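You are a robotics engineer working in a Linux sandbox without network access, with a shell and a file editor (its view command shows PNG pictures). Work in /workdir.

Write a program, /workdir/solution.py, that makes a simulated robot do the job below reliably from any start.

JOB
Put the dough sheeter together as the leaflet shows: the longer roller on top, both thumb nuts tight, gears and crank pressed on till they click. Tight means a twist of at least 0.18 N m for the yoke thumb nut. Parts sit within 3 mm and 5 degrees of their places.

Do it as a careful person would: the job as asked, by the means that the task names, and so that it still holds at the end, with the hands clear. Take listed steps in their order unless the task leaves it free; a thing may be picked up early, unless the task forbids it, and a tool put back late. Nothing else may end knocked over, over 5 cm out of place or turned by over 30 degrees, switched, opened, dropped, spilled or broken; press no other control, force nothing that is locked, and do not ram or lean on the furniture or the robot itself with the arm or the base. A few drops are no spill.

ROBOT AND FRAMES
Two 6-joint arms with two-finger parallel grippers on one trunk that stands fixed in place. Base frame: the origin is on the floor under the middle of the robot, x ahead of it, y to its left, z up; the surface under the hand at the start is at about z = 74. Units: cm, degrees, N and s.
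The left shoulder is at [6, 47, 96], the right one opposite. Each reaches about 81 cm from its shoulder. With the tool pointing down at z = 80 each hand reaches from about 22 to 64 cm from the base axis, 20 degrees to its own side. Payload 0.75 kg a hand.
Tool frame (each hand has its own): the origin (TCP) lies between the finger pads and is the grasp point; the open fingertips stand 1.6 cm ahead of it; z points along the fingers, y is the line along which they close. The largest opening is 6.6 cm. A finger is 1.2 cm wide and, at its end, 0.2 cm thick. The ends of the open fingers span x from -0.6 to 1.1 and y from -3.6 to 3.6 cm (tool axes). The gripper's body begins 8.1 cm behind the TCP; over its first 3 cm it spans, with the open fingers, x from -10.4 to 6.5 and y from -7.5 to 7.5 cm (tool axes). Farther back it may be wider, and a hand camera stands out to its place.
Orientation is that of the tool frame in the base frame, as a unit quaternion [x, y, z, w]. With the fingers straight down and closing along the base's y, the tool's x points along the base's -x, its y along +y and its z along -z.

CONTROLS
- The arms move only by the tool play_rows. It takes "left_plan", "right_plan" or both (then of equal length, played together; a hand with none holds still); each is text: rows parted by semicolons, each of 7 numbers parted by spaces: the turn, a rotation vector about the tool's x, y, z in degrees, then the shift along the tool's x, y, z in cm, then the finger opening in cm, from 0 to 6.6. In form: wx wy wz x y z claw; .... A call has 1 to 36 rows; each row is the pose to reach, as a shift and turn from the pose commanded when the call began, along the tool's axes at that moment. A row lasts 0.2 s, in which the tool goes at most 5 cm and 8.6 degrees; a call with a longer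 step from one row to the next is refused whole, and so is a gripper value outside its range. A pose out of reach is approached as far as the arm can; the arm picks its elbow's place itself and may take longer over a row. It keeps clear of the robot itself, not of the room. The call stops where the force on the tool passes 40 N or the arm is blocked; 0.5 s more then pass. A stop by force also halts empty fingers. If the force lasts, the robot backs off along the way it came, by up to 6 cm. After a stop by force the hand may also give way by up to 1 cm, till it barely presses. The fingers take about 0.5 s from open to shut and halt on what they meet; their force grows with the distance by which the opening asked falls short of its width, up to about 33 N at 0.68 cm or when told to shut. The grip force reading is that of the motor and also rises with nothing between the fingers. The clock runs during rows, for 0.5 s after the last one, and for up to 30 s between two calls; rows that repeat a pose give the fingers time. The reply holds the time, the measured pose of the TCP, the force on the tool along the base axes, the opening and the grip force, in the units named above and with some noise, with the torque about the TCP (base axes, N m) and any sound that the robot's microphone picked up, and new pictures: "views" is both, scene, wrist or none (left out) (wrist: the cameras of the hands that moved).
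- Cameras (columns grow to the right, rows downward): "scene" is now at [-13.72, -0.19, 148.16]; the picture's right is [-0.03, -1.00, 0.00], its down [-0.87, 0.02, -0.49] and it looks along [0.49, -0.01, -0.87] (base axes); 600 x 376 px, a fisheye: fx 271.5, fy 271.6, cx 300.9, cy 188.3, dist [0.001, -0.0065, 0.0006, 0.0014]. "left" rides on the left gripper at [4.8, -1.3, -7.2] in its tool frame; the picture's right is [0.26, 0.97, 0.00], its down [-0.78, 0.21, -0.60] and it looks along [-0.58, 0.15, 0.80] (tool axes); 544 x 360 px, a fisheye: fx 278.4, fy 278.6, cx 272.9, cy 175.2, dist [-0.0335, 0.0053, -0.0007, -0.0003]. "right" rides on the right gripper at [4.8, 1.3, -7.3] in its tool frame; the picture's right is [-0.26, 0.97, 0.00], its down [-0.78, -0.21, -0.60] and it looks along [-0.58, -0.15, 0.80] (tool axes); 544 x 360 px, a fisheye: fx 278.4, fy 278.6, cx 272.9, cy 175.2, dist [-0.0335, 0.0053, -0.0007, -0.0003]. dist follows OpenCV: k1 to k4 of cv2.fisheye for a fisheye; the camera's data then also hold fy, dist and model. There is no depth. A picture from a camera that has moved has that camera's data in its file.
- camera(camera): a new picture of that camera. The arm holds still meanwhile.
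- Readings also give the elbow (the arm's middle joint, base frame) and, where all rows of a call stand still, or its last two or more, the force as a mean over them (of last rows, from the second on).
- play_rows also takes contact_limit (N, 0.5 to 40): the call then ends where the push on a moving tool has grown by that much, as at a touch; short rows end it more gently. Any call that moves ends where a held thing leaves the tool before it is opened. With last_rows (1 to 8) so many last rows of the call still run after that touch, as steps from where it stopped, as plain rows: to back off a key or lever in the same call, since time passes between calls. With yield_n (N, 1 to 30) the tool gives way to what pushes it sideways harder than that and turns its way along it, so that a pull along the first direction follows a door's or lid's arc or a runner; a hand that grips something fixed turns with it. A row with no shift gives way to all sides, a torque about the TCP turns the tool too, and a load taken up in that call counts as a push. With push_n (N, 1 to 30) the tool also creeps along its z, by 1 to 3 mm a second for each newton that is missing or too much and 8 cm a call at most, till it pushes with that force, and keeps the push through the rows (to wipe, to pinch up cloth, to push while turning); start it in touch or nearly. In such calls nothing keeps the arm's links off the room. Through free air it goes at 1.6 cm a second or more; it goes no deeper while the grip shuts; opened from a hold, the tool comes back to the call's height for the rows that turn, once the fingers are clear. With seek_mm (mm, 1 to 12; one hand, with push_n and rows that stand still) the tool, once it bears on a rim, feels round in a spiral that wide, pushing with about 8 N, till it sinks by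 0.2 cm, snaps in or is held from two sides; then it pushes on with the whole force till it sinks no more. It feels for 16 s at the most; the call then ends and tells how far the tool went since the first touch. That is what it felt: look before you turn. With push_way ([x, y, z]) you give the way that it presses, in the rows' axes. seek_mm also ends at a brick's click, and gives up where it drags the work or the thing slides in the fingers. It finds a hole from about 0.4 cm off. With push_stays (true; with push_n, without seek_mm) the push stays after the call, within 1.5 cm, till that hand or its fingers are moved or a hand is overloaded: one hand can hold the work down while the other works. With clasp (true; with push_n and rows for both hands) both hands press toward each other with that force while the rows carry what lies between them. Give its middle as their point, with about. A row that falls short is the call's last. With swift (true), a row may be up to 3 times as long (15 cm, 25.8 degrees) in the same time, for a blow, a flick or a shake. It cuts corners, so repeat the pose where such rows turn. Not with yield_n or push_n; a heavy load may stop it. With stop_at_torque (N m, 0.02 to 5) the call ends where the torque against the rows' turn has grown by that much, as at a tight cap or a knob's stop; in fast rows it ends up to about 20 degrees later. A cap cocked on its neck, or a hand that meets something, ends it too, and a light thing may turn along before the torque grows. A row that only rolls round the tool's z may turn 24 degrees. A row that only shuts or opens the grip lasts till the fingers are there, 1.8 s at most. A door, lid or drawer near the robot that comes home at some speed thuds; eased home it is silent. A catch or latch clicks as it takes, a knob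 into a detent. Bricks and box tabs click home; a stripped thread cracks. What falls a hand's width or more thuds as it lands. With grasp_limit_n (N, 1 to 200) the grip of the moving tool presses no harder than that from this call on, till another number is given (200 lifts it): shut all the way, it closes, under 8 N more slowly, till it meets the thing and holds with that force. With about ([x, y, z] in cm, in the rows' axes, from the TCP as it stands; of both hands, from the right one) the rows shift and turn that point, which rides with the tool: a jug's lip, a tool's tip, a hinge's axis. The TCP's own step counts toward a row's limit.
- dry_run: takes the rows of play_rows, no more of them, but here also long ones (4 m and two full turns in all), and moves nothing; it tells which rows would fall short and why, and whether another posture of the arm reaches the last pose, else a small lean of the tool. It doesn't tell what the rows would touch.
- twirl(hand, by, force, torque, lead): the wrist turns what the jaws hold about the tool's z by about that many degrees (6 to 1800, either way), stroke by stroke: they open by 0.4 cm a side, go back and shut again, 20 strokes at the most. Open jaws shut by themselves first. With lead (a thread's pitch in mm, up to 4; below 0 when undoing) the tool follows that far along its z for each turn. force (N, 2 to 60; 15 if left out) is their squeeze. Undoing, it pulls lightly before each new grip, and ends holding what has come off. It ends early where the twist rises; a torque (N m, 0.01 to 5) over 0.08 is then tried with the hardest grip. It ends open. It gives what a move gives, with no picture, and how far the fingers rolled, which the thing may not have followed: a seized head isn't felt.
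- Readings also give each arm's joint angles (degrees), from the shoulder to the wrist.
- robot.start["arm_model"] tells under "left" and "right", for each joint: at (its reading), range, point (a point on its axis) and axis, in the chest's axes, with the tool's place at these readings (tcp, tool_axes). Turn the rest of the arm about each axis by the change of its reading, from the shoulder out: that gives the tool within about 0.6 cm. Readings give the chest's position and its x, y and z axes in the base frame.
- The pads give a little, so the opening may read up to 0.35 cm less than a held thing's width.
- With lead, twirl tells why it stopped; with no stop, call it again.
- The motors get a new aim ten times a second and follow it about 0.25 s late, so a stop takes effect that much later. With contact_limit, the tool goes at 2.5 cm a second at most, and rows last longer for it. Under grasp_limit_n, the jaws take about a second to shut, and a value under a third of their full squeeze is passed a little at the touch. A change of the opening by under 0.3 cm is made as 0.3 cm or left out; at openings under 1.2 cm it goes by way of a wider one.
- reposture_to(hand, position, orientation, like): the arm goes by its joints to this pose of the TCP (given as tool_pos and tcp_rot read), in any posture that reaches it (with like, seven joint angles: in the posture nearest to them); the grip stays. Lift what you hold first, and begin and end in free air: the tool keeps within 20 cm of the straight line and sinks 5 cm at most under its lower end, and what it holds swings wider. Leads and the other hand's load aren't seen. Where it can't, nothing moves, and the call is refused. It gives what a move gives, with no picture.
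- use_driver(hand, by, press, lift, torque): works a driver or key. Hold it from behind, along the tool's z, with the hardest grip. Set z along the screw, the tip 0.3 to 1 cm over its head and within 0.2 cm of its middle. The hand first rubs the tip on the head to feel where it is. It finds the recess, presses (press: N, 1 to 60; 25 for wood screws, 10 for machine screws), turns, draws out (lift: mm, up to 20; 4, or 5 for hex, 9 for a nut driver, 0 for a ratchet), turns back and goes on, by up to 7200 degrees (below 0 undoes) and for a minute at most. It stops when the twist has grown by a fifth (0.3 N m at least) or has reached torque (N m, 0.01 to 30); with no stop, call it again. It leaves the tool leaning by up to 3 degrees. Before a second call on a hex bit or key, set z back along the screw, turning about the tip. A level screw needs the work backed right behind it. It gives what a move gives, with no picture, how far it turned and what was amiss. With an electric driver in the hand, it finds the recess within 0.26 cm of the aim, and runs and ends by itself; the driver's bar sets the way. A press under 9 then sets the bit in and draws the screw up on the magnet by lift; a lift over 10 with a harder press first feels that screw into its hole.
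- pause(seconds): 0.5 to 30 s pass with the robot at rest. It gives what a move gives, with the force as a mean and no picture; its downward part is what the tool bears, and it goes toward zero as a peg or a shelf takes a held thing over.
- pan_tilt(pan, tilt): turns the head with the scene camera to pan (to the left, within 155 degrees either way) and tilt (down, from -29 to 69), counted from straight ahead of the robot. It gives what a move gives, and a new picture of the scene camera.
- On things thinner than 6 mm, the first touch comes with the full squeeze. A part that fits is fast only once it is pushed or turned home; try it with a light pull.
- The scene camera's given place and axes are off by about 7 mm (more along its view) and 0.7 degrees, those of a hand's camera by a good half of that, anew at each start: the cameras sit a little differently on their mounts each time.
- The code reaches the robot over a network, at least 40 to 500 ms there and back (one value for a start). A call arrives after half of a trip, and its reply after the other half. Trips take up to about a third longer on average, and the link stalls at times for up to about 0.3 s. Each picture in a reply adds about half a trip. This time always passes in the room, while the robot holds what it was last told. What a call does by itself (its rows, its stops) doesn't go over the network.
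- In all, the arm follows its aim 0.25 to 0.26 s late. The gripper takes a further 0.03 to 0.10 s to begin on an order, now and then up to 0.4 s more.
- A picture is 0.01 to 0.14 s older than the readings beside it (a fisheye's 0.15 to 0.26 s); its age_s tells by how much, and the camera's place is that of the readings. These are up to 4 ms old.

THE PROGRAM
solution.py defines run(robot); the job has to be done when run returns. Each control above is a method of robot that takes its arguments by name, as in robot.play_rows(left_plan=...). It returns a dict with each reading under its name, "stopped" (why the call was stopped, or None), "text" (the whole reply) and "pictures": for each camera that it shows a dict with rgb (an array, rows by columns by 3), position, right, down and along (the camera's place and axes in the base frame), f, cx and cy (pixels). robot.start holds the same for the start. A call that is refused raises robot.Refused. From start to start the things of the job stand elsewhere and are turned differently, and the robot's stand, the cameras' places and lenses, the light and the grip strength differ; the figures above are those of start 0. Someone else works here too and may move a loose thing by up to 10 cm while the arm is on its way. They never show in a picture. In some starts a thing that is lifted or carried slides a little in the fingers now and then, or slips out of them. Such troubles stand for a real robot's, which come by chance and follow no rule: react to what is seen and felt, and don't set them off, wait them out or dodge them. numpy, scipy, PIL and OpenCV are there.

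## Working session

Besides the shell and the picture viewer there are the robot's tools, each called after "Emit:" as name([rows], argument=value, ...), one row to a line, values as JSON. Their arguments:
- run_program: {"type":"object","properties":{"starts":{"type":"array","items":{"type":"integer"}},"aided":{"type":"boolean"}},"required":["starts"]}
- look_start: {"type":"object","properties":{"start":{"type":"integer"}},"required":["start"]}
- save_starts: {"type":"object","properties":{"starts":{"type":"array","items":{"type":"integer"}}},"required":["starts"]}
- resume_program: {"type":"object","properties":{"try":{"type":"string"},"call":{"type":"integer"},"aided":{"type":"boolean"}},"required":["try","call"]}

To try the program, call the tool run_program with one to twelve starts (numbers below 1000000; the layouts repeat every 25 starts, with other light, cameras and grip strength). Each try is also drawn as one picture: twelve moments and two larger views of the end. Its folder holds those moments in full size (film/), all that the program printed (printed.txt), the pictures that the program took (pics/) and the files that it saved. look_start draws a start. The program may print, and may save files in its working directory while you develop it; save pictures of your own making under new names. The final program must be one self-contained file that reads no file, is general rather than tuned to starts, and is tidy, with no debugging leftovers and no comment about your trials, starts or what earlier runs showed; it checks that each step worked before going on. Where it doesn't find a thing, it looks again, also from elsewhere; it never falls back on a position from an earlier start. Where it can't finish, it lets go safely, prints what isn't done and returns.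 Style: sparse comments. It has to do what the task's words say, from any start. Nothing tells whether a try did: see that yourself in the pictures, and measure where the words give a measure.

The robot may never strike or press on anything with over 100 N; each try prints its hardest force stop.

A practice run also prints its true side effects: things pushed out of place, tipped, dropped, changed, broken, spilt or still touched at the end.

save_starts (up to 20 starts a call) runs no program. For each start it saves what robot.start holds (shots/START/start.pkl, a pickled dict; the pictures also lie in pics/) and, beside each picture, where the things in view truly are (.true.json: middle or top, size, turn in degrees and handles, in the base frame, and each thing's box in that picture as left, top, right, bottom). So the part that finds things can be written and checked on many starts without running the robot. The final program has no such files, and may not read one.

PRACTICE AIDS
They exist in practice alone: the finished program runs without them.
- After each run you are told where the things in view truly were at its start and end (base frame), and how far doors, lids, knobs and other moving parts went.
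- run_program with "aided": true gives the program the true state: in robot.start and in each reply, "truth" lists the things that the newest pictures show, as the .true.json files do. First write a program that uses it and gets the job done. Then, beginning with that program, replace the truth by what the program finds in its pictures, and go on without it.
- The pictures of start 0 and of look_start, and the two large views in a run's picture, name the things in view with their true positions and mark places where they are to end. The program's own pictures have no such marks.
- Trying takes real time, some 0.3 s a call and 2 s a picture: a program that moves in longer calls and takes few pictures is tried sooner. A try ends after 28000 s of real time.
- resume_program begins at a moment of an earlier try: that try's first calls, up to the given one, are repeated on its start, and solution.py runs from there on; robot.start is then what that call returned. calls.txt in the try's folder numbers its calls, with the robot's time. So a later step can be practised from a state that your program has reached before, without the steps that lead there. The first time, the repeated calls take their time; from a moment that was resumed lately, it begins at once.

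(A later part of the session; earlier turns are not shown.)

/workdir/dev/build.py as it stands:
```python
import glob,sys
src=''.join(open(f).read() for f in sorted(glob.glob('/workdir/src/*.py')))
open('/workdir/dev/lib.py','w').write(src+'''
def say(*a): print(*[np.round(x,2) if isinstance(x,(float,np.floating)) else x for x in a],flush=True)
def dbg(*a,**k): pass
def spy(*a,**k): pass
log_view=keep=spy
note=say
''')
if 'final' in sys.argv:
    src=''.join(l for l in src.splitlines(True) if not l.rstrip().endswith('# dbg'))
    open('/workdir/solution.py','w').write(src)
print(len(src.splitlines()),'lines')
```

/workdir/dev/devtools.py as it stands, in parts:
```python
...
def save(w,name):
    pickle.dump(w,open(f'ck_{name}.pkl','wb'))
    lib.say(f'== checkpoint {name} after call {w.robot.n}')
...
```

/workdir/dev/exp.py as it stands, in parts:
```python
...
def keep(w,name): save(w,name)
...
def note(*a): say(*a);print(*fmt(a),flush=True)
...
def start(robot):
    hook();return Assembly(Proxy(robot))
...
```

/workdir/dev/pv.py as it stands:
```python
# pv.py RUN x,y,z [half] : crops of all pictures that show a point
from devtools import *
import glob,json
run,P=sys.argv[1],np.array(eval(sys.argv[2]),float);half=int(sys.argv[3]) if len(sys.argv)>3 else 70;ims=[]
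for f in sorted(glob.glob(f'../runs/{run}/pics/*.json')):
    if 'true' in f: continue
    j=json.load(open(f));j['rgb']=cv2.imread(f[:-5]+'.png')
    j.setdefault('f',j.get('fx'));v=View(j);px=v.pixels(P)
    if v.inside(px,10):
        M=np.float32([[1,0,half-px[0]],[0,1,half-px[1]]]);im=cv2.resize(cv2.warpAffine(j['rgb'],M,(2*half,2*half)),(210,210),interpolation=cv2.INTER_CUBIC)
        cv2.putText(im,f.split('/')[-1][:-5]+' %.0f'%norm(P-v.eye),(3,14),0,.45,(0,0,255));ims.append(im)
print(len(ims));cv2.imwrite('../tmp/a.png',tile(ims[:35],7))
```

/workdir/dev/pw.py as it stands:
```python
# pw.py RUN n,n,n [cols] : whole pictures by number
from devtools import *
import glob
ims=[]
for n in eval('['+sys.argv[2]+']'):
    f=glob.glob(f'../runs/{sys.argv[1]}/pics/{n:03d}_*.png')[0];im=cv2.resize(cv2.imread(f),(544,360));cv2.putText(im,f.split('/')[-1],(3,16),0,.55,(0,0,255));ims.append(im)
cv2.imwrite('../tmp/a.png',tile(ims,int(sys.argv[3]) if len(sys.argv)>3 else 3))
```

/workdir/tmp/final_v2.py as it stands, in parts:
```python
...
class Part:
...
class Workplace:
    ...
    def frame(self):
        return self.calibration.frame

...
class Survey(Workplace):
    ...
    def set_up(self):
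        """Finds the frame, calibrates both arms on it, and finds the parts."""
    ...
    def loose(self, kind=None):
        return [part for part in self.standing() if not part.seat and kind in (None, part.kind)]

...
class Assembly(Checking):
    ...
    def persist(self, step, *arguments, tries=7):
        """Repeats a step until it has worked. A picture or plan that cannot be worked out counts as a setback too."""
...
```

View /workdir/tmp/a.png

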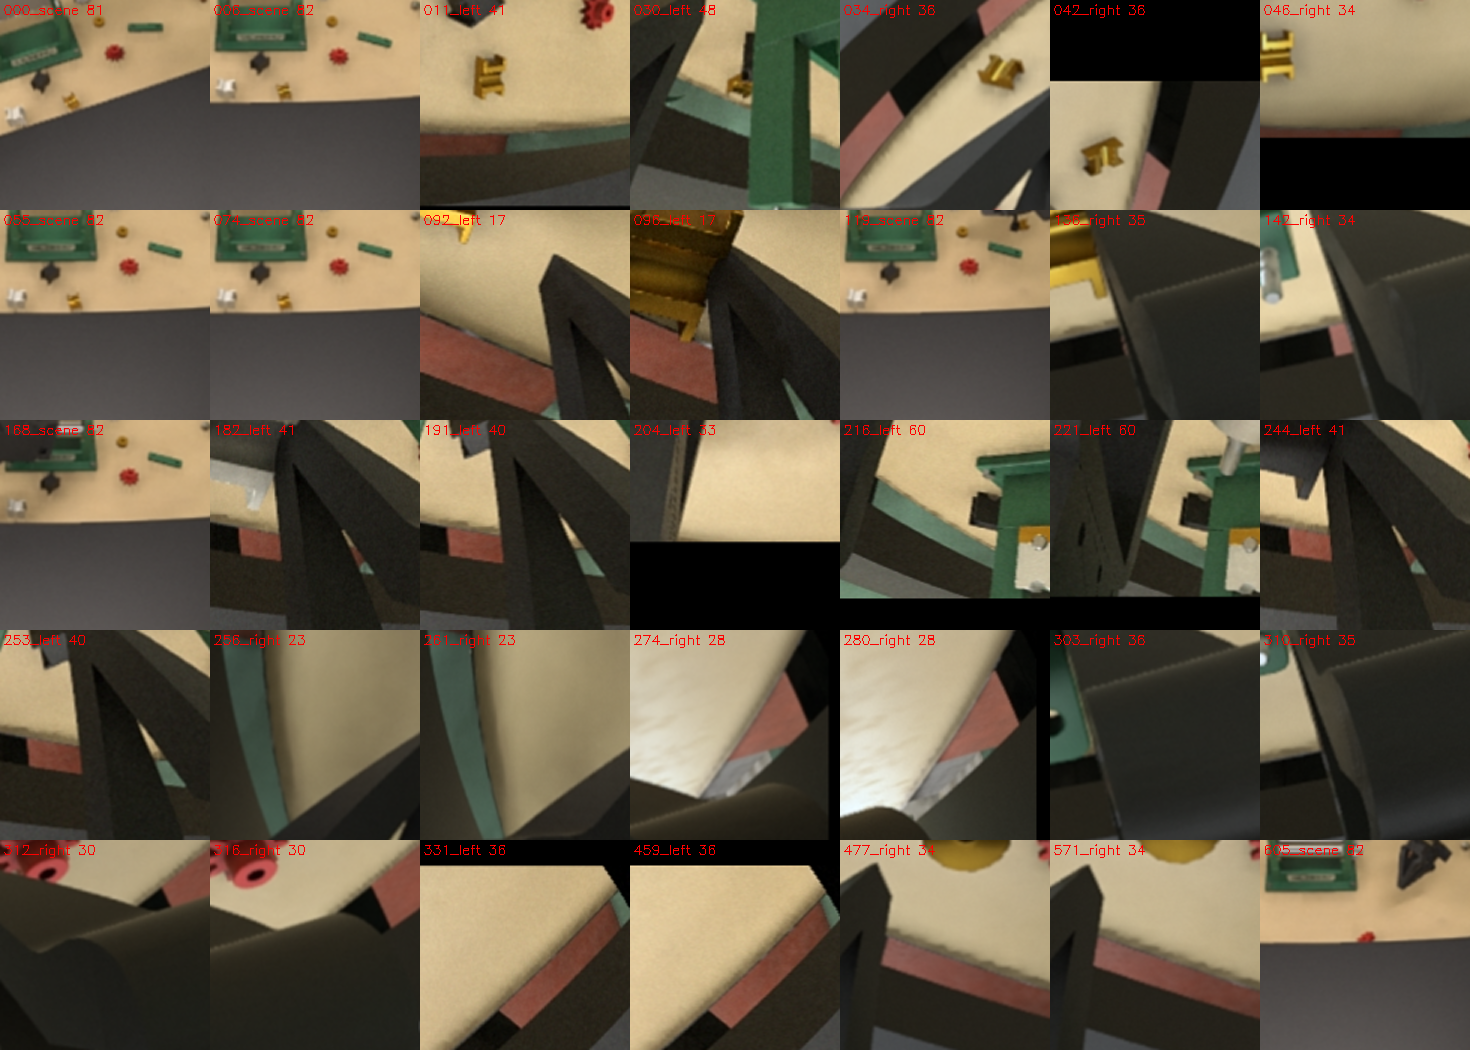

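View /workdir/runs/059_start172/film.png

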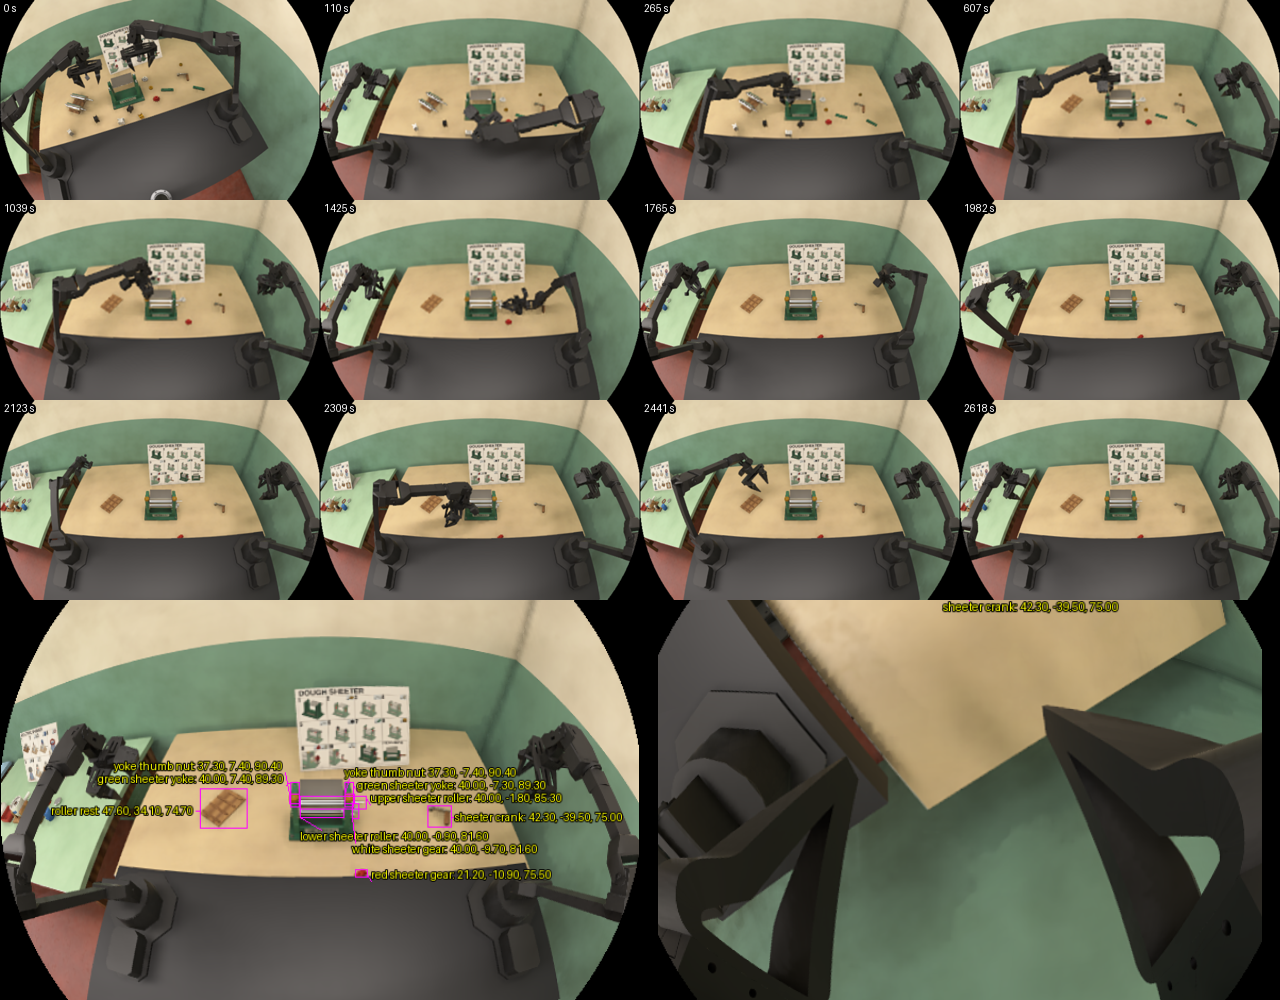

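```bash
cd /workdir/dev; sed -e 's/ims\[:35\]/ims[34:69]/' pv.py > pv2.py; python pv2.py 059_start172 21.2,-10.9,75.5; sed -n '600,660p' ../runs/059_start172/calls.txt | cut -c1-200
```

```text
83
600 1615.2 s play_rows
601 1615.4 s camera
602 1619.9 s play_rows
603 1626.9 s play_rows
604 1633.8 s play_rows
605 1634.0 s camera
606 1638.4 s play_rows
607 1643.5 s play_rows
608 1643.9 s camera
609 1649.3 s play_rows
610 1653.9 s play_rows
611 1654.1 s camera
612 1659.5 s play_rows
613 1665.1 s play_rows
614 1670.6 s play_rows
615 1670.9 s camera
616 1673.4 s pan_tilt
617 1679.5 s play_rows
618 1679.7 s camera
619 1683.9 s play_rows
620 1690.1 s play_rows
621 1690.3 s camera
622 1693.8 s play_rows
623 1700.8 s play_rows
624 1701.1 s camera
625 1707.3 s play_rows
626 1712.2 s play_rows
627 1712.5 s camera
628 1719.0 s play_rows
629 1724.0 s play_rows
630 1724.2 s camera
631 1725.8 s pan_tilt
632 1731.7 s play_rows
633 1732.0 s camera
634 1738.1 s play_rows
635 1743.3 s play_rows
636 1743.5 s camera
637 1746.2 s play_rows
638 1750.4 s play_rows
639 1750.7 s camera
640 1755.2 s play_rows
641 1759.4 s play_rows
642 1759.7 s camera
643 1762.7 s play_rows
644 1763.0 s camera
645 1764.5 s pan_tilt
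646 1768.1 s play_rows
647 1775.1 s play_rows
648 1775.3 s camera
649 1780.8 s play_rows
650 1781.1 s camera
651 1789.3 s play_rows
652 1789.5 s camera
653 1795.7 s play_rows
654 1795.9 s camera
655 1803.5 s play_rows
656 1810.0 s play_rows
657 1810.3 s camera
658 1812.5 s pan_tilt
659 1815.9 s play_rows
660 1816.1 s camera
```

View /workdir/tmp/a.png

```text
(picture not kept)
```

```bash
cd /workdir; cat src/65_spot.py
```

```text
# ---------------------------------------------------------------- finding parts in a picture

# Mean and spread of redness, blueness and lightness, as logarithms and against the table's colour.
COLOURS = {'table': ((0, 0, -0.1), (0.022, 0.032, 0.3)), 'brass': ((0.15, -0.7, -0.5), (0.07, 0.25, 0.35)),
           'white': ((-0.07, 0.19, -0.1), (0.035, 0.055, 0.33)), 'black': ((-0.08, 0.24, -1.4), (0.05, 0.1, 0.35)),
           'green': ((-0.55, 0, -0.55), (0.15, 0.08, 0.3)), 'red': ((0.9, 0.2, -1.2), (0.25, 0.12, 0.4)),
           'wood': ((0.15, -0.05, -0.6), (0.04, 0.06, 0.35))}
TABLE_TINT = 0.28, -0.84
SHINING = {'white': 0.45, 'steel': 0.3}
YAWS = turns_about(Z, 10)


def colour_shares(rgb, table):
    """How likely each pixel is of each colour; most of the pixels marked by table must show the table.

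    A channel that is burnt out may be any amount brighter. Where only blue is left, white is what outshines the table
    round it; glare marks table so bright that it may hide something white.
    """
    smooth = cv2.GaussianBlur(rgb.astype(np.float32), (0, 0), 0.7)
    (red, green, blue), burnt = np.moveaxis(np.log(smooth + 8), 2, 0), np.moveaxis(smooth > 249, 2, 0)
    level = float(np.median(blue[table]))
    redness, blueness = red - 0.97 * green, blue - 1.1 * green
    for tint, usual, lost in zip((redness, blueness), TABLE_TINT, burnt):
        tint -= np.median(np.r_[tint[table & ~lost & (blue > level - 0.6) & (np.abs(tint - usual) < 0.2)], np.full(100, usual)])
    lightness = (blue - level - blueness) / 1.1
    odds = {}
    for name, (mean, spread) in COLOURS.items():
        unseen = burnt[1] * np.maximum(0, blueness - mean[1]) / 1.1
        misses = redness - mean[0] - 0.97 * unseen, blueness - mean[1] - 1.1 * unseen, lightness - mean[2] + unseen
        misses = [np.where(lost, np.maximum(miss, 0), miss) / s for miss, lost, s in zip(misses, burnt[[0, 2, 1]], spread)]
        odds[name] = (1 + sum(miss * miss for miss in misses) / 6) ** -4.5 / float(np.prod(spread))
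    chequers = np.uint8(np.indices(table.shape).sum(0) % 2 * 255)
    around = cv2.medianBlur(np.where(table & (blue > level - 0.3), rgb[..., 2], chequers), 101)
    pale, bright = burnt[1] * np.clip((blueness - 0.08) / 0.07, 0, 1), np.clip((smooth[..., 2] - around - 6) / 10, 0, 1)
    total = sum(odds.values())
    shares = {name: (1 - pale) * odd / total for name, odd in odds.items()}
    shares['white'] += pale * bright
    shares['table'] += pale * (1 - bright)
    return shares | {'steel': shares['white'] + shares['black'], 'pale': pale, 'glare': burnt[2] * pale * (1 - bright),
                     'burnt': burnt[1], 'bare': shares['table'] * np.clip(2.8 * lightness + 1.8, 0.15, 1)}


def fatten(mask, pixels):
    return cv2.dilate(mask.astype(np.uint8), np.ones((2 * pixels + 1,) * 2, np.uint8)) > 0


def paint(size, outlines):
    mask = np.zeros(size[::-1], np.uint8)
    for pixels in outlines:
        cv2.fillConvexPoly(mask, cv2.convexHull((8 * pixels).astype(np.int32)), 1, cv2.LINE_8, 3)
    return mask


class Glance:
    """What a picture shows of the table top; free marks the pixels of it that no known part accounts for."""

    def __init__(self, view, top, scenery):
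        self.view, self.top, self.free, self.scenery = view, top, top.copy(), list(scenery)
        self.shares, self.undecided = colour_shares(view.rgb, top), []

    def silhouette(self, solids, T):
        if angle_between(carry(T, solids[0].mean(0)) - self.view.eye, self.view.pose[:3, 2]) > 80:
            solids = []
        return paint(self.view.size, (self.view.pixels(carry(T, corners)) for corners in solids)) > 0

    def account_for(self, part):
        self.free &= ~fatten(self.silhouette(part.kind.shape.solids, part.pose), 3)
        self.scenery.append((part.kind.shape, part.pose))

    def shown(self, points):
        pixels = self.view.pixels(points)
        return self.view.inside(pixels) & self.view.lookup(self.top, pixels)

    def scale(self, point):
        return self.view.focal[0] / norm(point - self.view.eye)

    def clarity(self, part):
        """Pixels per cm, less for a part that is cut off."""
        return self.scale(part.centre) * self.shown(carry(part.pose, part.kind.outline)).mean() ** 2

    def dazzle(self, part):
        """How much of a part that may shine white is burnt out."""
        mask = self.silhouette(part.kind.painted, part.pose)
        return self.shares['pale'][mask].sum() / (mask.sum() + 1) * (part.kind.colour in SHINING)

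    def evidence(self, kind):
        """Its colour speaks for a part and the table's against it, but less so where it may mirror the table or a lamp."""
        bare = self.shares['bare'] - self.shares['glare'] * (kind.colour in SHINING)
        bare *= ~self.shares['burnt'] | (kind.colour != 'brass')
        return (self.shares[kind.colour] - bare * SHINING.get(kind.colour, 1)) * self.free

    def agreement(self, part):
        """How far the part's colour fills what is free of its silhouette (-1 to 1), and the sum of that."""
        mask = self.silhouette(part.kind.painted, part.pose)
        total = self.evidence(part.kind)[mask].sum()
        return total / ((mask & self.free).sum() + 0.1 * mask.sum() + 1), total

    def surround(self, part):
        """How much of what lies round the part is table."""
        mask = self.silhouette(part.kind.shape.solids, part.pose)
        ring = fatten(mask, 3 + int(0.6 * self.scale(part.centre))) & ~fatten(mask, 2) & self.free
        return (self.shares['table'] + self.shares['wood'] * (part.kind.colour == 'steel'))[ring].sum() / (ring.sum() + 1)

    def blobs(self, colour):
        """The middles of the patches of a colour, the largest first."""
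        mask = cv2.morphologyEx(((self.shares[colour] > 0.6) & self.free).astype(np.uint8), cv2.MORPH_OPEN, np.ones((3, 3)))
        _, labels, stats, middles = cv2.connectedComponentsWithStats(mask)
        for i in 1 + np.argsort(-stats[1:, cv2.CC_STAT_AREA]):
            scale = self.scale(self.view.on_level(middles[i], TABLE))
            if scale > 5.5 and self.free[labels == i].sum() > (1.2 * scale) ** 2:
                yield middles[i]

    def match(self, kind, poses, reach):
        """Slides each pose over the table to where its silhouette covers most of its colour."""
        view, evidence = self.view, self.evidence(kind)
        middles = carry(poses, np.vstack(kind.painted).mean(0))
        reach = int(reach * self.scale(middles[0])) + 1
        outlines = [view.pixels(carry(poses, corners)) for corners in kind.painted]
        scores, moved = [], []
        for k, (T, middle) in enumerate(zip(poses, middles)):
            every = np.vstack([pixels[k] for pixels in outlines])
            corner, size = np.floor(every.min(0)), np.ptp(every, axis=0).astype(int) + 2
            window = cv2.warpAffine(evidence, np.c_[np.eye(2), reach - corner], size + 2 * reach, flags=cv2.INTER_NEAREST)
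            template = paint(size, (pixels[k] - corner for pixels in outlines)).astype(np.float32)
            _, score, _, at = cv2.minMaxLoc(cv2.matchTemplate(window, template, cv2.TM_CCORR))
            scores.append(score)
            moved.append(shift(view.on_level(view.pixels(middle) + at - reach, middle[2]) - middle) @ T)
        return np.array(scores), np.array(moved)

    def guesses(self, kind, pixel, level):
        """Unlike poses of a kind that would explain the patch at a pixel."""
        found = []
        for rest in kind.rests:
            poses = YAWS @ rest
            middles = carry(poses, np.vstack(kind.painted).mean(0))
            poses = shift(self.view.on_level(pixel, level + middles[0, 2]) - middles) @ poses
            scores, poses = self.match(kind, self.match(kind, poses, 0.6 * kind.shape.radius)[1], 0.4)
            peaks = (scores >= np.roll(scores, 1)) & (scores >= np.roll(scores, -1))
            found += zip(scores[peaks], poses[peaks])
        found.sort(key=lambda guess: -guess[0])
        unlike = []
        for score, T in found:
            if score > 0.7 * found[0][0] and len(unlike) < 8 and not any(kind.alike(T, other) for other in unlike):
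                unlike.append(T)
        return unlike

    def refine(self, kind, T):
        about = shift(carry(T, kind.shape.centre))
        if kind.colour == 'steel':
            axes = about @ spin(Z, np.degrees(np.arctan2(T[1, 2], T[0, 2])))
            steps = lattice(np.arange(-3, 3.1, 0.25), np.arange(-2, 2.1, 0.2), [0], [0], [0], np.arange(-6, 6.1, 2))
            starts = rank_moves(self.view, kind.shape, T, axes @ twist(steps) @ inverse(axes), self.scenery, keep=2)
        else:
            starts = [T]
        return max((fit_edges([self.view], kind.shape, T, [0.3, 0.3, 0.01, 0.15, 0.15, 6], about, self.scenery, (5, 3, 2))
                    for T in starts), key=lambda fit: fit.quality)

    def best(self, candidates, favourite=None):
        """The part that colour and edges bear out best, of some pairs of kind and pose; None if none will do."""
        judged = []
        for kind, T in candidates:
            fit = self.refine(kind, T)
            part = Part(kind, fit.pose)
            judged.append((part, fit.quality, *self.agreement(part)))
        most = max((max(total, 3 * self.scale(part.centre) ** 2) for part, *_, total in judged), default=1)

        def merit(entry):
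            part, quality, _, total = entry
            same = favourite is not None and favourite.matches(part)
            return quality + total / most + 0.06 * part.kind.upright(part.pose) + 0.08 * same

        judged.sort(key=merit, reverse=True)
        self.judged = [(e[0], round(merit(e), 2), round(e[1], 2), round(float(e[2]), 2), round(float(self.surround(e[0])), 2)) for e in judged[:4]]  # dbg
        for part, quality, agreement, _ in judged[:1]:
            part.clarity = self.clarity(part) * quality
            known, dazzle = favourite is not None and favourite.matches(part), self.dazzle(part)
            enough = np.interp(quality, [0.55, 0.62, 0.7], [0.3 if known or part.kind.shape.radius > 6 else 0.45, 0.1, 0.1 - 0.25 * known])
            if (quality > 0.5 - 0.08 * known - 0.12 * dazzle and agreement > enough - 0.5 * dazzle
                    and (known or (part.clarity > 2.2 and self.surround(part) > 0.55))):
                return part

    def find(self, pixel, kinds, favourite=None):
        if kinds[0].colour == 'steel':
            return self.roller(pixel, kinds, favourite)
        known = [(favourite.kind, favourite.pose)] if favourite else []
        return self.best([(kind, T) for kind in kinds for T in self.guesses(kind, pixel, TABLE)] + known, favourite)

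    def roller(self, pixel, kinds, favourite):
        """A roller at a patch of steel. Wood beside it puts it on its rest, and its shaft tells which it is."""
        found = self.best([(favourite.kind, favourite.pose)] if favourite
                          else [(kinds[0], T) for T in self.guesses(kinds[0], pixel, TABLE + 0.4)[:2]], favourite)
        if found is None:
            return None
        view, T = self.view, found.pose
        along, across = T[:3, 2], np.cross(Z, T[:3, 2])
        middle = T[:3, 3]
        beside = [view.pixels(middle + np.arange(-4, 4.1)[:, None] * along + side * across - 1.2 * Z) for side in (-2.8, 2.8)]
        raised = max(view.lookup(self.shares['wood'], pixels).mean() for pixels in beside) > 0.5
        T = (shift(view.on_level(view.pixels(middle), TABLE + 1.8 + 0.78 * raised))
             @ spin(Z, np.degrees(np.arctan2(along[1], along[0]))) @ spin(Y, 90))
        found.pose = self.refine(found.kind, T).pose
        ends = [self.shaft_end(found, side) for side in SIDES]
        self.ends = np.round(ends, 1)  # dbg
        told = [(kind, found.pose @ spin(Y, 180 * (ends[1] > ends[0]))) for kind in kinds
                if abs(max(ends) - np.vstack(kind.shape.solids)[:, 2].max()) < 0.55 and min(ends) < JOURNAL + 0.9]
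        if not told and not favourite:
            self.account_for(found)
            self.undecided.append(found)
            return None
        part = self.best(told or [(found.kind, found.pose)], favourite)
        if part:
            part.certain = favourite is not None and favourite.matches(part) and (favourite.certain or bool(told))
        return part

    def shaft_end(self, roller, side):
        """How far from a roller's middle its shaft ends on one side; 0 unless it stands out against the table."""
        view, T, steps = self.view, roller.pose, np.arange(JOURNAL, 13.5, 0.1)
        axis = T[:3, 3] + side * steps[:, None] * T[:3, 2]
        across = unit(np.cross(axis[0] - view.eye, T[:3, 2]))
        middle, beside = (view.pixels(axis[:, None] + offsets[:, None] * across)
                          for offsets in (np.arange(-0.36, 0.37, 0.06), np.array([-1.1, 1.1])))
        end = np.r_[0, np.cumsum(view.lookup(self.shares['steel'], middle).max(1)[:-1] - 0.5)].argmax()
        stretch = slice(min(end + 9, 36))
        open_table = self.top & ~self.silhouette(roller.kind.shape.solids[:1], T)
        plain = (view.inside(middle[stretch]).all() and view.lookup(open_table, middle[stretch]).all()
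                 and view.lookup(self.shares['steel'], beside[stretch]).mean() < 0.2)
        aslant = abs(1 / np.tan(np.radians(angle_between(axis[end] - view.eye, T[:3, 2]))))
        return (steps[end] - 0.45 * aslant) * (plain and aslant < 2 and norm(middle[-1, 6] - middle[0, 6]) > 16)
```

```bash
cd /workdir/dev; cat exp.py; cat full.py; cat rp.py; cat devtools.py | head -120; sed -n '560,600p' ../runs/059_start172/calls.txt | cut -c1-200; ls ../runs/059_start172/pics | grep png | tail -125 | head -30
```

```text
from devtools import *
n_dbg=[0];n_view=[0]
def dbg(name,view,items,at,half=80):
    n_dbg[0]+=1;cv2.imwrite(f'dbg_{n_dbg[0]:03d}_{name}.png',draw(view,items,at=at,half=half,size=380))
def pack(parts): return [(p.kind.name,p.pose,p.clarity,p.seat and p.seat.name) for p in parts]
def log_view(w,view,arm,target,tag):
    n_view[0]+=1;v=copy.copy(view);v.cache={};v.screens=[];held=w.held.get(arm)
    if tag!='table' or target: lib.say(f'  [view {n_view[0]} {tag}]')
    pickle.dump(dict(view=v,tag=tag,arm=arm.hand,width=arm.width,screen=view.screens[0][1],q=[a.read for a in w.arms],parts=pack(w.parts),target=target and w.parts.index(target),held=held and (w.parts.index(held),held.grasp),n=w.robot.n),open(f'view_{n_view[0]:03d}.pkl','wb'))
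def keep(w,name): save(w,name)
def fmt(a): return [np.round(x,2) if isinstance(x,(float,np.floating)) else x for x in a]
def say(*a):
    with open('log.txt','a') as f: print(*fmt(a),file=f)
def note(*a): say(*a);print(*fmt(a),flush=True)
def hook(): lib.dbg=dbg;lib.log_view=log_view;lib.keep=keep;lib.say=say;lib.note=note
def start(robot):
    hook();return Assembly(Proxy(robot))
def job(w):
    import traceback,resource
    try: w.assemble();note('DONE')
    except Exception as e: note('FAILED',repr(e),'call',w.robot.n);say(traceback.format_exc());print(traceback.format_exc().splitlines()[-3][-90:]) if not isinstance(e,Setback) else 0
    try: w.persist(w.clear_hands,tries=4)
    except Exception as e: note('NOT CLEAR',repr(e));say(traceback.format_exc())
    note('t',w.robot.t,'cpu',round(time.process_time()),'views',n_view[0],'MB',resource.getrusage(0).ru_maxrss//1000)
def resume(path,robot):
    if robot is not None: hook()
    w=restore('/workdir/runs/'+path,robot);K=make_kinds();S=make_seats(K)
    for p in w.parts:
        p.kind=K[p.kind.name];p.seat=p.seat and [s for s in S if s.name==p.seat.name][0]
    w.done=[s for s in S if s.name in [x.name for x in getattr(w,'done',[])]]
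    w.kinds,w.seats=K,S;w.raked=[]
    if not hasattr(w,'times_shown'): w.times_shown,w.times_plain=np.zeros((2,len(CELLS)))+20*(robot is not None)
    ys=CELLS[0,w.top.sum(0)>20,1];w.flanks=np.array([ys.min(initial=-58)-3,ys.max(initial=58)+3])
    return w
def extra(arm): return arm.reply['text'].split('head pan')[1].split('\n')[1:]
def compare(w,P,verbose=False):
    out=[];bad=0
    off=np.median([min((p.centre-t.centre for p in w.parts if p.kind.name==t.kind.name),key=norm,default=np.zeros(3)) for t in P],0)
    for t in P:
        c=[p for p in w.parts if p.kind.name==t.kind.name and norm(p.centre-t.centre)<2.5]
        if not c: out.append(f'{t.kind.name}:MISSING');bad+=1;continue
        p=c[0];d=untwist(inverse(t.pose)@p.pose@p.kind.turns);a=norm(d[:,3:],axis=1).min();e=norm(p.centre-t.centre-off)
        if a>8 or e>.6: bad+=1
        if a>8 or e>.6 or verbose: out.append(f'{t.kind.name}:{e:.1f}/{a:.0f}/c{p.clarity:.0f}')
    out+=[f'EXTRA {p.kind.name} {p.centre[:2].round()}' for p in w.parts if not any(p.kind.name==t.kind.name and norm(p.centre-t.centre)<2.5 for t in P)]
    return f'bad {bad} off {off} '+' '.join(out)
import sys; sys.path.insert(0,'/workdir/dev')
from exp import *
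def run(robot):
    job(start(robot))
from exp import *
import glob
def views(run):
    for f in sorted(glob.glob(f'/workdir/runs/{run}/view_*.pkl')):
        d=pickle.load(open(f,'rb'));d['view'].screens=[(fingers_shape(d['width']),d['screen'])];d['k']=int(f[-7:-4]);yield d
def load(w,d,parts=True):
    for a,q in zip(w.arms,d['q']): a.read=q
    if parts:
        w.parts=[Part(w.kinds[n],T,seat=s and [x for x in w.seats if x.name==s][0],clarity=c) for n,T,c,s in d['parts']]
    return [a for a in w.arms if a.hand==d['arm']][0]
def show(g,tag):
    return [(p.kind.name[:6],*map(float,x)) for p,*x in getattr(g,'judged',[])[:3]]
"""Development helpers: logging proxy, checkpoints, drawing."""
import pickle,os,sys,time,json
from lib import *
import lib
np.set_printoptions(suppress=True,precision=2,linewidth=200)
def which(): return int(os.getcwd().split('start')[-1].split('_')[0])
class Proxy:
    """Counts calls and logs replies."""
    t=0
    def __init__(s,robot,n=0):
        s.robot=robot;s.start=robot.start;s.Refused=robot.Refused;s.n=n;s.verbose=False;s.truth={}
    def __getattr__(s,name):
        if name.startswith('__'): raise AttributeError(name)
        f=getattr(s.robot,name)
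        def g(**k):
            s.n+=1;r=f(**k);s.t=r.get('t',s.t)
            with open('replies.txt','a') as o: o.write(f'--- {s.n} {name} { {a:(b if len(str(b))<150 else str(b)[:60]+" ... "+str(b)[-80:]) for a,b in k.items()} }\n{r.get("text")}\n')
            return r
        return g
    def __getstate__(s): return dict(n=s.n,verbose=s.verbose)
    def __setstate__(s,d): s.__dict__.update(d)
def save(w,name):
    pickle.dump(w,open(f'ck_{name}.pkl','wb'))
    lib.say(f'== checkpoint {name} after call {w.robot.n}')
def restore(path,robot):
    w=pickle.load(open(path,'rb'));p=w.robot
    if robot is not None: p.robot=robot;p.start=robot.start;p.Refused=robot.Refused
    return w
def draw(view,items,sc=3,at=None,half=70,rot=True,gamma=0.7,size=None):
    im=(255*(view.rgb[...,::-1]/255.)**gamma).astype(np.uint8)
    if at is not None:
        c=view.pixels(np.asarray(at,float));sc=(size or 420)/(2*half);o=c-half;W=H=size or 420
    else: o=np.zeros(2);W,H=int(view.size[0]*sc),int(view.size[1]*sc)
    im=cv2.warpAffine(im,np.array([[sc,0,-o[0]*sc],[0,sc,-o[1]*sc]]),(W,H),flags=cv2.INTER_CUBIC)
    for it in items:
        sh,T=it[:2];col=it[2] if len(it)>2 else (255,0,255)
        for u in (view.edges(sh,T,it[3] if len(it)>3 else ())[1]-o)*sc: cv2.circle(im,(int(u[0]*8),int(u[1]*8)),7,col,-1,cv2.LINE_AA,3)
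    return im[::-1,::-1].copy() if rot else im
def tile(ims,cols):
    H=max(i.shape[0] for i in ims);W=max(i.shape[1] for i in ims)
    ims=[cv2.copyMakeBorder(i,0,H-i.shape[0],0,W-i.shape[1],0) for i in ims]
    while len(ims)%cols: ims.append(np.zeros_like(ims[0]))
    return np.vstack([np.hstack(ims[i:i+cols]) for i in range(0,len(ims),cols)])
def truth(s):
    return pickle.load(open('/workdir/tmp/layouts.pkl','rb'))[s%25][1]
def pick_truth(s,name): return [shift([*x['centre'][:2],74])@spin(Z,x['yaw']) for x in truth(s) if name in x['name']]
NAMES={'brass bottom bearing':'bottom bearing','white middle bearing':'middle bearing','black top bearing':'top bearing','lower sheeter roller':'lower roller','upper sheeter roller':'upper roller','green sheeter yoke':'yoke','yoke thumb nut':'thumb nut','white sheeter gear':'white gear','red sheeter gear':'red gear','sheeter crank':'crank','roller rest':'roller rest'}
def true_parts(things,K):
    out=[];rest=[t for t in things if t['name']=='roller rest']
    for t in things:
        if t['name'] not in NAMES: continue
        k=K[NAMES[t['name']]];c=np.array(t['centre']);B=shift([*c[:2],74])@spin(Z,t['yaw'])
        if 'roller' in k.name and 'rest' not in k.name:
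            T=shift(c)@spin(Z,wrapped(t['yaw'],180))@spin(X,90)@shift(-k.shape.centre)
        elif k.name=='roller rest': T=B@spin(Z,90)
        elif k.name=='white gear': T=B@spin(Z,18)
        else: T=B@k.rests[0]
        out.append(Part(k,T))
    if not rest:
        r=[p for p in out if p.kind.name.endswith('roller')]
        if len(r)==2: out.append(Part(K['roller rest'],shift([*(r[0].pose[:2,3]+r[1].pose[:2,3])/2,74])@rigid(r[0].pose[:3,:3])@spin(X,-90)))
    return out
560 1492.8 s play_rows
561 1493.1 s camera
562 1499.9 s play_rows
563 1500.2 s camera
564 1502.1 s pan_tilt
565 1507.3 s play_rows
566 1515.1 s play_rows
567 1515.4 s camera
568 1516.9 s pan_tilt
569 1521.1 s play_rows
570 1521.3 s camera
571 1526.7 s play_rows
572 1527.0 s camera
573 1531.3 s play_rows
574 1531.6 s camera
575 1536.1 s play_rows
576 1541.3 s play_rows
577 1546.3 s play_rows
578 1546.6 s camera
579 1551.4 s play_rows
580 1551.6 s camera
581 1553.4 s pan_tilt
582 1561.0 s play_rows
583 1567.8 s play_rows
584 1568.0 s camera
585 1573.0 s play_rows
586 1579.0 s play_rows
587 1584.8 s play_rows
588 1585.0 s camera
589 1589.8 s play_rows
590 1590.1 s camera
591 1594.5 s play_rows
592 1598.9 s play_rows
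593 1599.2 s camera
594 1602.1 s play_rows
595 1602.4 s camera
596 1603.9 s pan_tilt
597 1608.4 s play_rows
598 1611.8 s play_rows
599 1612.1 s camera
600 1615.2 s play_rows
685_right.png
686_scene.png
688_right.png
691_right.png
694_left.png
697_right.png
699_right.png
700_scene.png
703_left.png
705_left.png
707_left.png
709_left.png
712_left.png
713_scene.png
715_left.png
718_right.png
720_right.png
722_right.png
725_left.png
726_scene.png
728_left.png
731_right.png
733_right.png
735_right.png
738_left.png
739_scene.png
742_left.png
746_right.png
748_right.png
751_right.png
```

```bash
cd /workdir/dev; sed -n '520,560p' ../runs/059_start172/calls.txt | cut -c1-200 | paste - - - ; ls ../runs/059_start172/pics | grep png | awk -F_ '$1>=570 && $1<=625' | paste -s; python pw.py 059_start172 $(ls ../runs/059_start172/pics | grep png | awk -F_ '$1>=585 && $1<=619 {printf "%d,", $1}' | cut -d, -f1-12) 4
```

```text
520 1402.5 s camera	521 1407.1 s play_rows	522 1408.3 s play_rows
523 1410.9 s play_rows	524 1411.2 s camera	525 1417.2 s play_rows
526 1422.4 s play_rows	527 1422.6 s camera	528 1424.5 s play_rows
529 1425.5 s play_rows	530 1426.4 s play_rows	531 1427.3 s play_rows
532 1429.3 s play_rows	533 1431.1 s play_rows	534 1432.7 s play_rows
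535 1434.3 s play_rows	536 1435.9 s play_rows	537 1437.1 s play_rows
538 1438.2 s play_rows	539 1440.6 s play_rows	540 1440.8 s camera
541 1446.1 s play_rows	542 1450.6 s play_rows	543 1450.9 s camera
544 1455.0 s play_rows	545 1456.1 s play_rows	546 1458.7 s play_rows
547 1459.0 s camera	548 1463.8 s play_rows	549 1464.9 s play_rows
550 1466.2 s pan_tilt	551 1468.1 s reposture_to	552 1470.9 s play_rows
553 1471.1 s camera	554 1476.2 s play_rows	555 1476.5 s camera
556 1480.3 s play_rows	557 1484.3 s play_rows	558 1484.5 s camera
559 1488.6 s play_rows	560 1492.8 s play_rows	
571_right.png	574_right.png	578_right.png	581_right.png	595_right.png	598_right.png	602_right.png	605_scene.png	608_right.png	610_right.png	613_left.png	616_right.png	618_right.png	619_scene.png	622_left.png	623_scene.png	625_left.png
```

View /workdir/tmp/a.png

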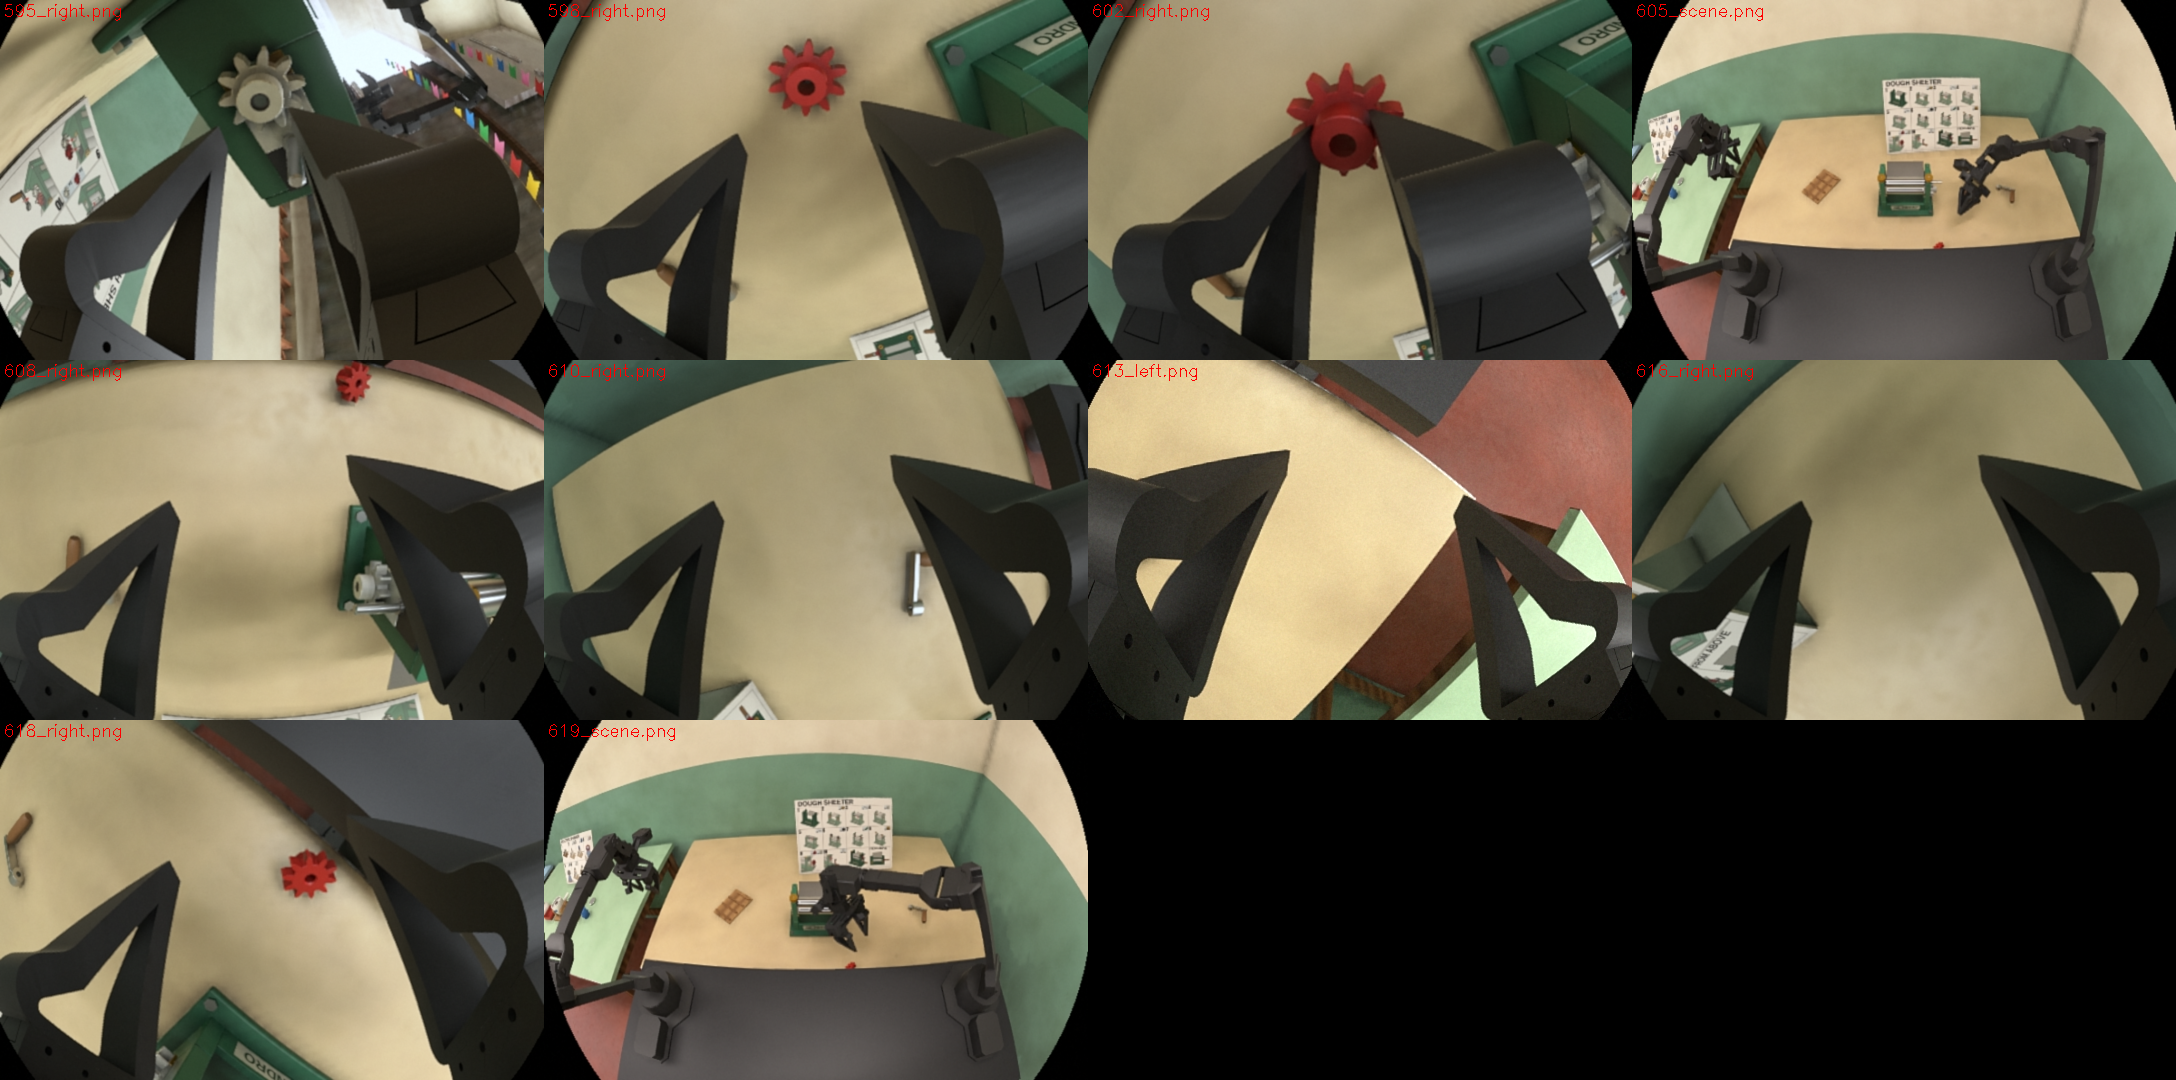

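```bash
cd /workdir/dev; cat >> exp.py <<'EOF'
def adopt(robot,upto):
    """A fresh program on a half-built sheeter: the first seats count as filled."""
    w=start(robot)
    def seed(place,name):
        if name=='cal':
            for s in w.seats[:upto]:
                T=w.frame@s.pose;w.parts.append(Part(s.kind,T,seat=s,home=T,clicked=s.snaps));w.done.append(s)
        save(place,name)
    lib.keep=seed
    return w
EOF
python build.py; cat > ../solution.py <<'EOF'
import sys; sys.path.insert(0,'/workdir/dev')
from exp import *
def run(robot):
    w=adopt(robot,13)
    w.set_up()
    note([(p.kind.name,p.centre,p.clarity) for p in w.loose()])
    keep(w,'x')
    try: w.persist(w.pick_up,w.seats[13],tries=1)
    except Setback as e: note(e)
EOF
cp ../tmp/final_v2.py /tmp/final_v2_backup.py; grep -n "def keep" -A1 exp.py
```

```text
3044 lines
10:def keep(w,name): save(w,name)
11-def fmt(a): return [np.round(x,2) if isinstance(x,(float,np.floating)) else x for x in a]
```

Emit:
resume_program(try="059_start172", call=553)

```text
start 172: the program crashed; ended at 1471 s after 0 calls; force stops 0; side effects: none; picture: runs/060_start172/film.png
truly, at the start (base frame, cm): brass bottom bearing middle [24.1, -4.6, 74.7], turned -77.0 degrees; brass bottom bearing middle [53.6, -6.3, 74.7], turned 92.0 degrees; white middle bearing middle [24.2, 7.0, 75.9], turned 173.0 degrees; white middle bearing middle [27.2, 40.1, 75.9], turned 120.0 degrees; black top bearing middle [30.7, 21.5, 75.7], turned -77.0 degrees; black top bearing middle [30.3, 0.2, 75.7], turned 44.0 degrees; lower sheeter roller middle [43.9, 35.4, 76.6], turned -33.0 degrees; upper sheeter roller middle [49.9, 30.6, 76.6], turned 147.0 degrees; green sheeter yoke middle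 [36.3, -25.5, 74.5], turned -20.0 degrees; green sheeter yoke middle [30.4, -45.4, 74.5], turned 146.0 degrees; yoke thumb nut middle [41.5, -16.2, 74.6], turned 108.0 degrees; white sheeter gear middle [50.1, -14.8, 75.1], turned -139.0 degrees; red sheeter gear middle [32.3, -16.7, 75.1], turned 107.0 degrees; sheeter crank middle [42.3, -39.5, 75.0], turned -108.0 degrees; roller rest middle [47.6, 34.1, 74.7], turned -123.0 degrees
truly, at the end (base frame, cm): brass bottom bearing middle [40.0, 7.5, 80.9], turned 90.0 degrees; white middle bearing middle [40.0, 7.5, 83.5], turned -90.0 degrees; white middle bearing middle [40.0, -7.4, 83.5], turned -90.0 degrees; black top bearing middle [40.0, 7.5, 87.0], turned 90.0 degrees; black top bearing middle [40.0, -7.4, 87.0], turned 90.0 degrees; lower sheeter roller middle [40.0, -0.9, 81.6], turned 0.0 degrees; upper sheeter roller middle [40.0, -1.8, 85.3], turned 0.0 degrees; green sheeter yoke middle [40.0, 7.4, 89.3], turned -90.0 degrees; green sheeter yoke middle [40.0, -7.3, 89.3], turned -90.0 degrees; yoke thumb nut middle [37.3, -7.4, 90.4], turned 43.0 degrees; yoke thumb nut middle [37.3, 7.4, 90.4], turned 52.0 degrees; white sheeter gear middle [40.0, -9.7, 81.6], turned 0.0 degrees; red sheeter gear middle [21.2, -10.9, 75.5], turned -50.0 degrees; sheeter crank middle [42.3, -39.5, 75.0], turned -108.0 degrees; roller rest middle [47.6, 34.1, 74.7], turned -123.0 degrees; dough sheeter leaflet middle [75.4, -12.4, 87.3], turned -85.0 degrees
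Traceback (most recent call last):
  File "solution.py", line 4, in run
    w=adopt(robot,13)
  File "/workdir/dev/exp.py", line 49, in adopt
    w=start(robot)
  File "/workdir/dev/exp.py", line 17, in start
    hook();return Assembly(Proxy(robot))
                  ~~~~~~~~^^^^^^^^^^^^^^
  File "/workdir/dev/lib.py", line 1750, in __init__
    super().__init__(robot)
    ~~~~~~~~~~~~~~~~^^^^^^^
  File "/workdir/dev/lib.py", line 1603, in __init__
    self.arms = [Arm(robot, 'left', -1), Arm(robot, 'right', 1)]
                 ~~~^^^^^^^^^^^^^^^^^^^
  File "/workdir/dev/lib.py", line 574, in __init__
    self.lens = View(robot.start['pictures'][hand])
                     ~~~~~~~~~~~~~~~~~~~~~~~^^^^^^
KeyError: 'left'
```

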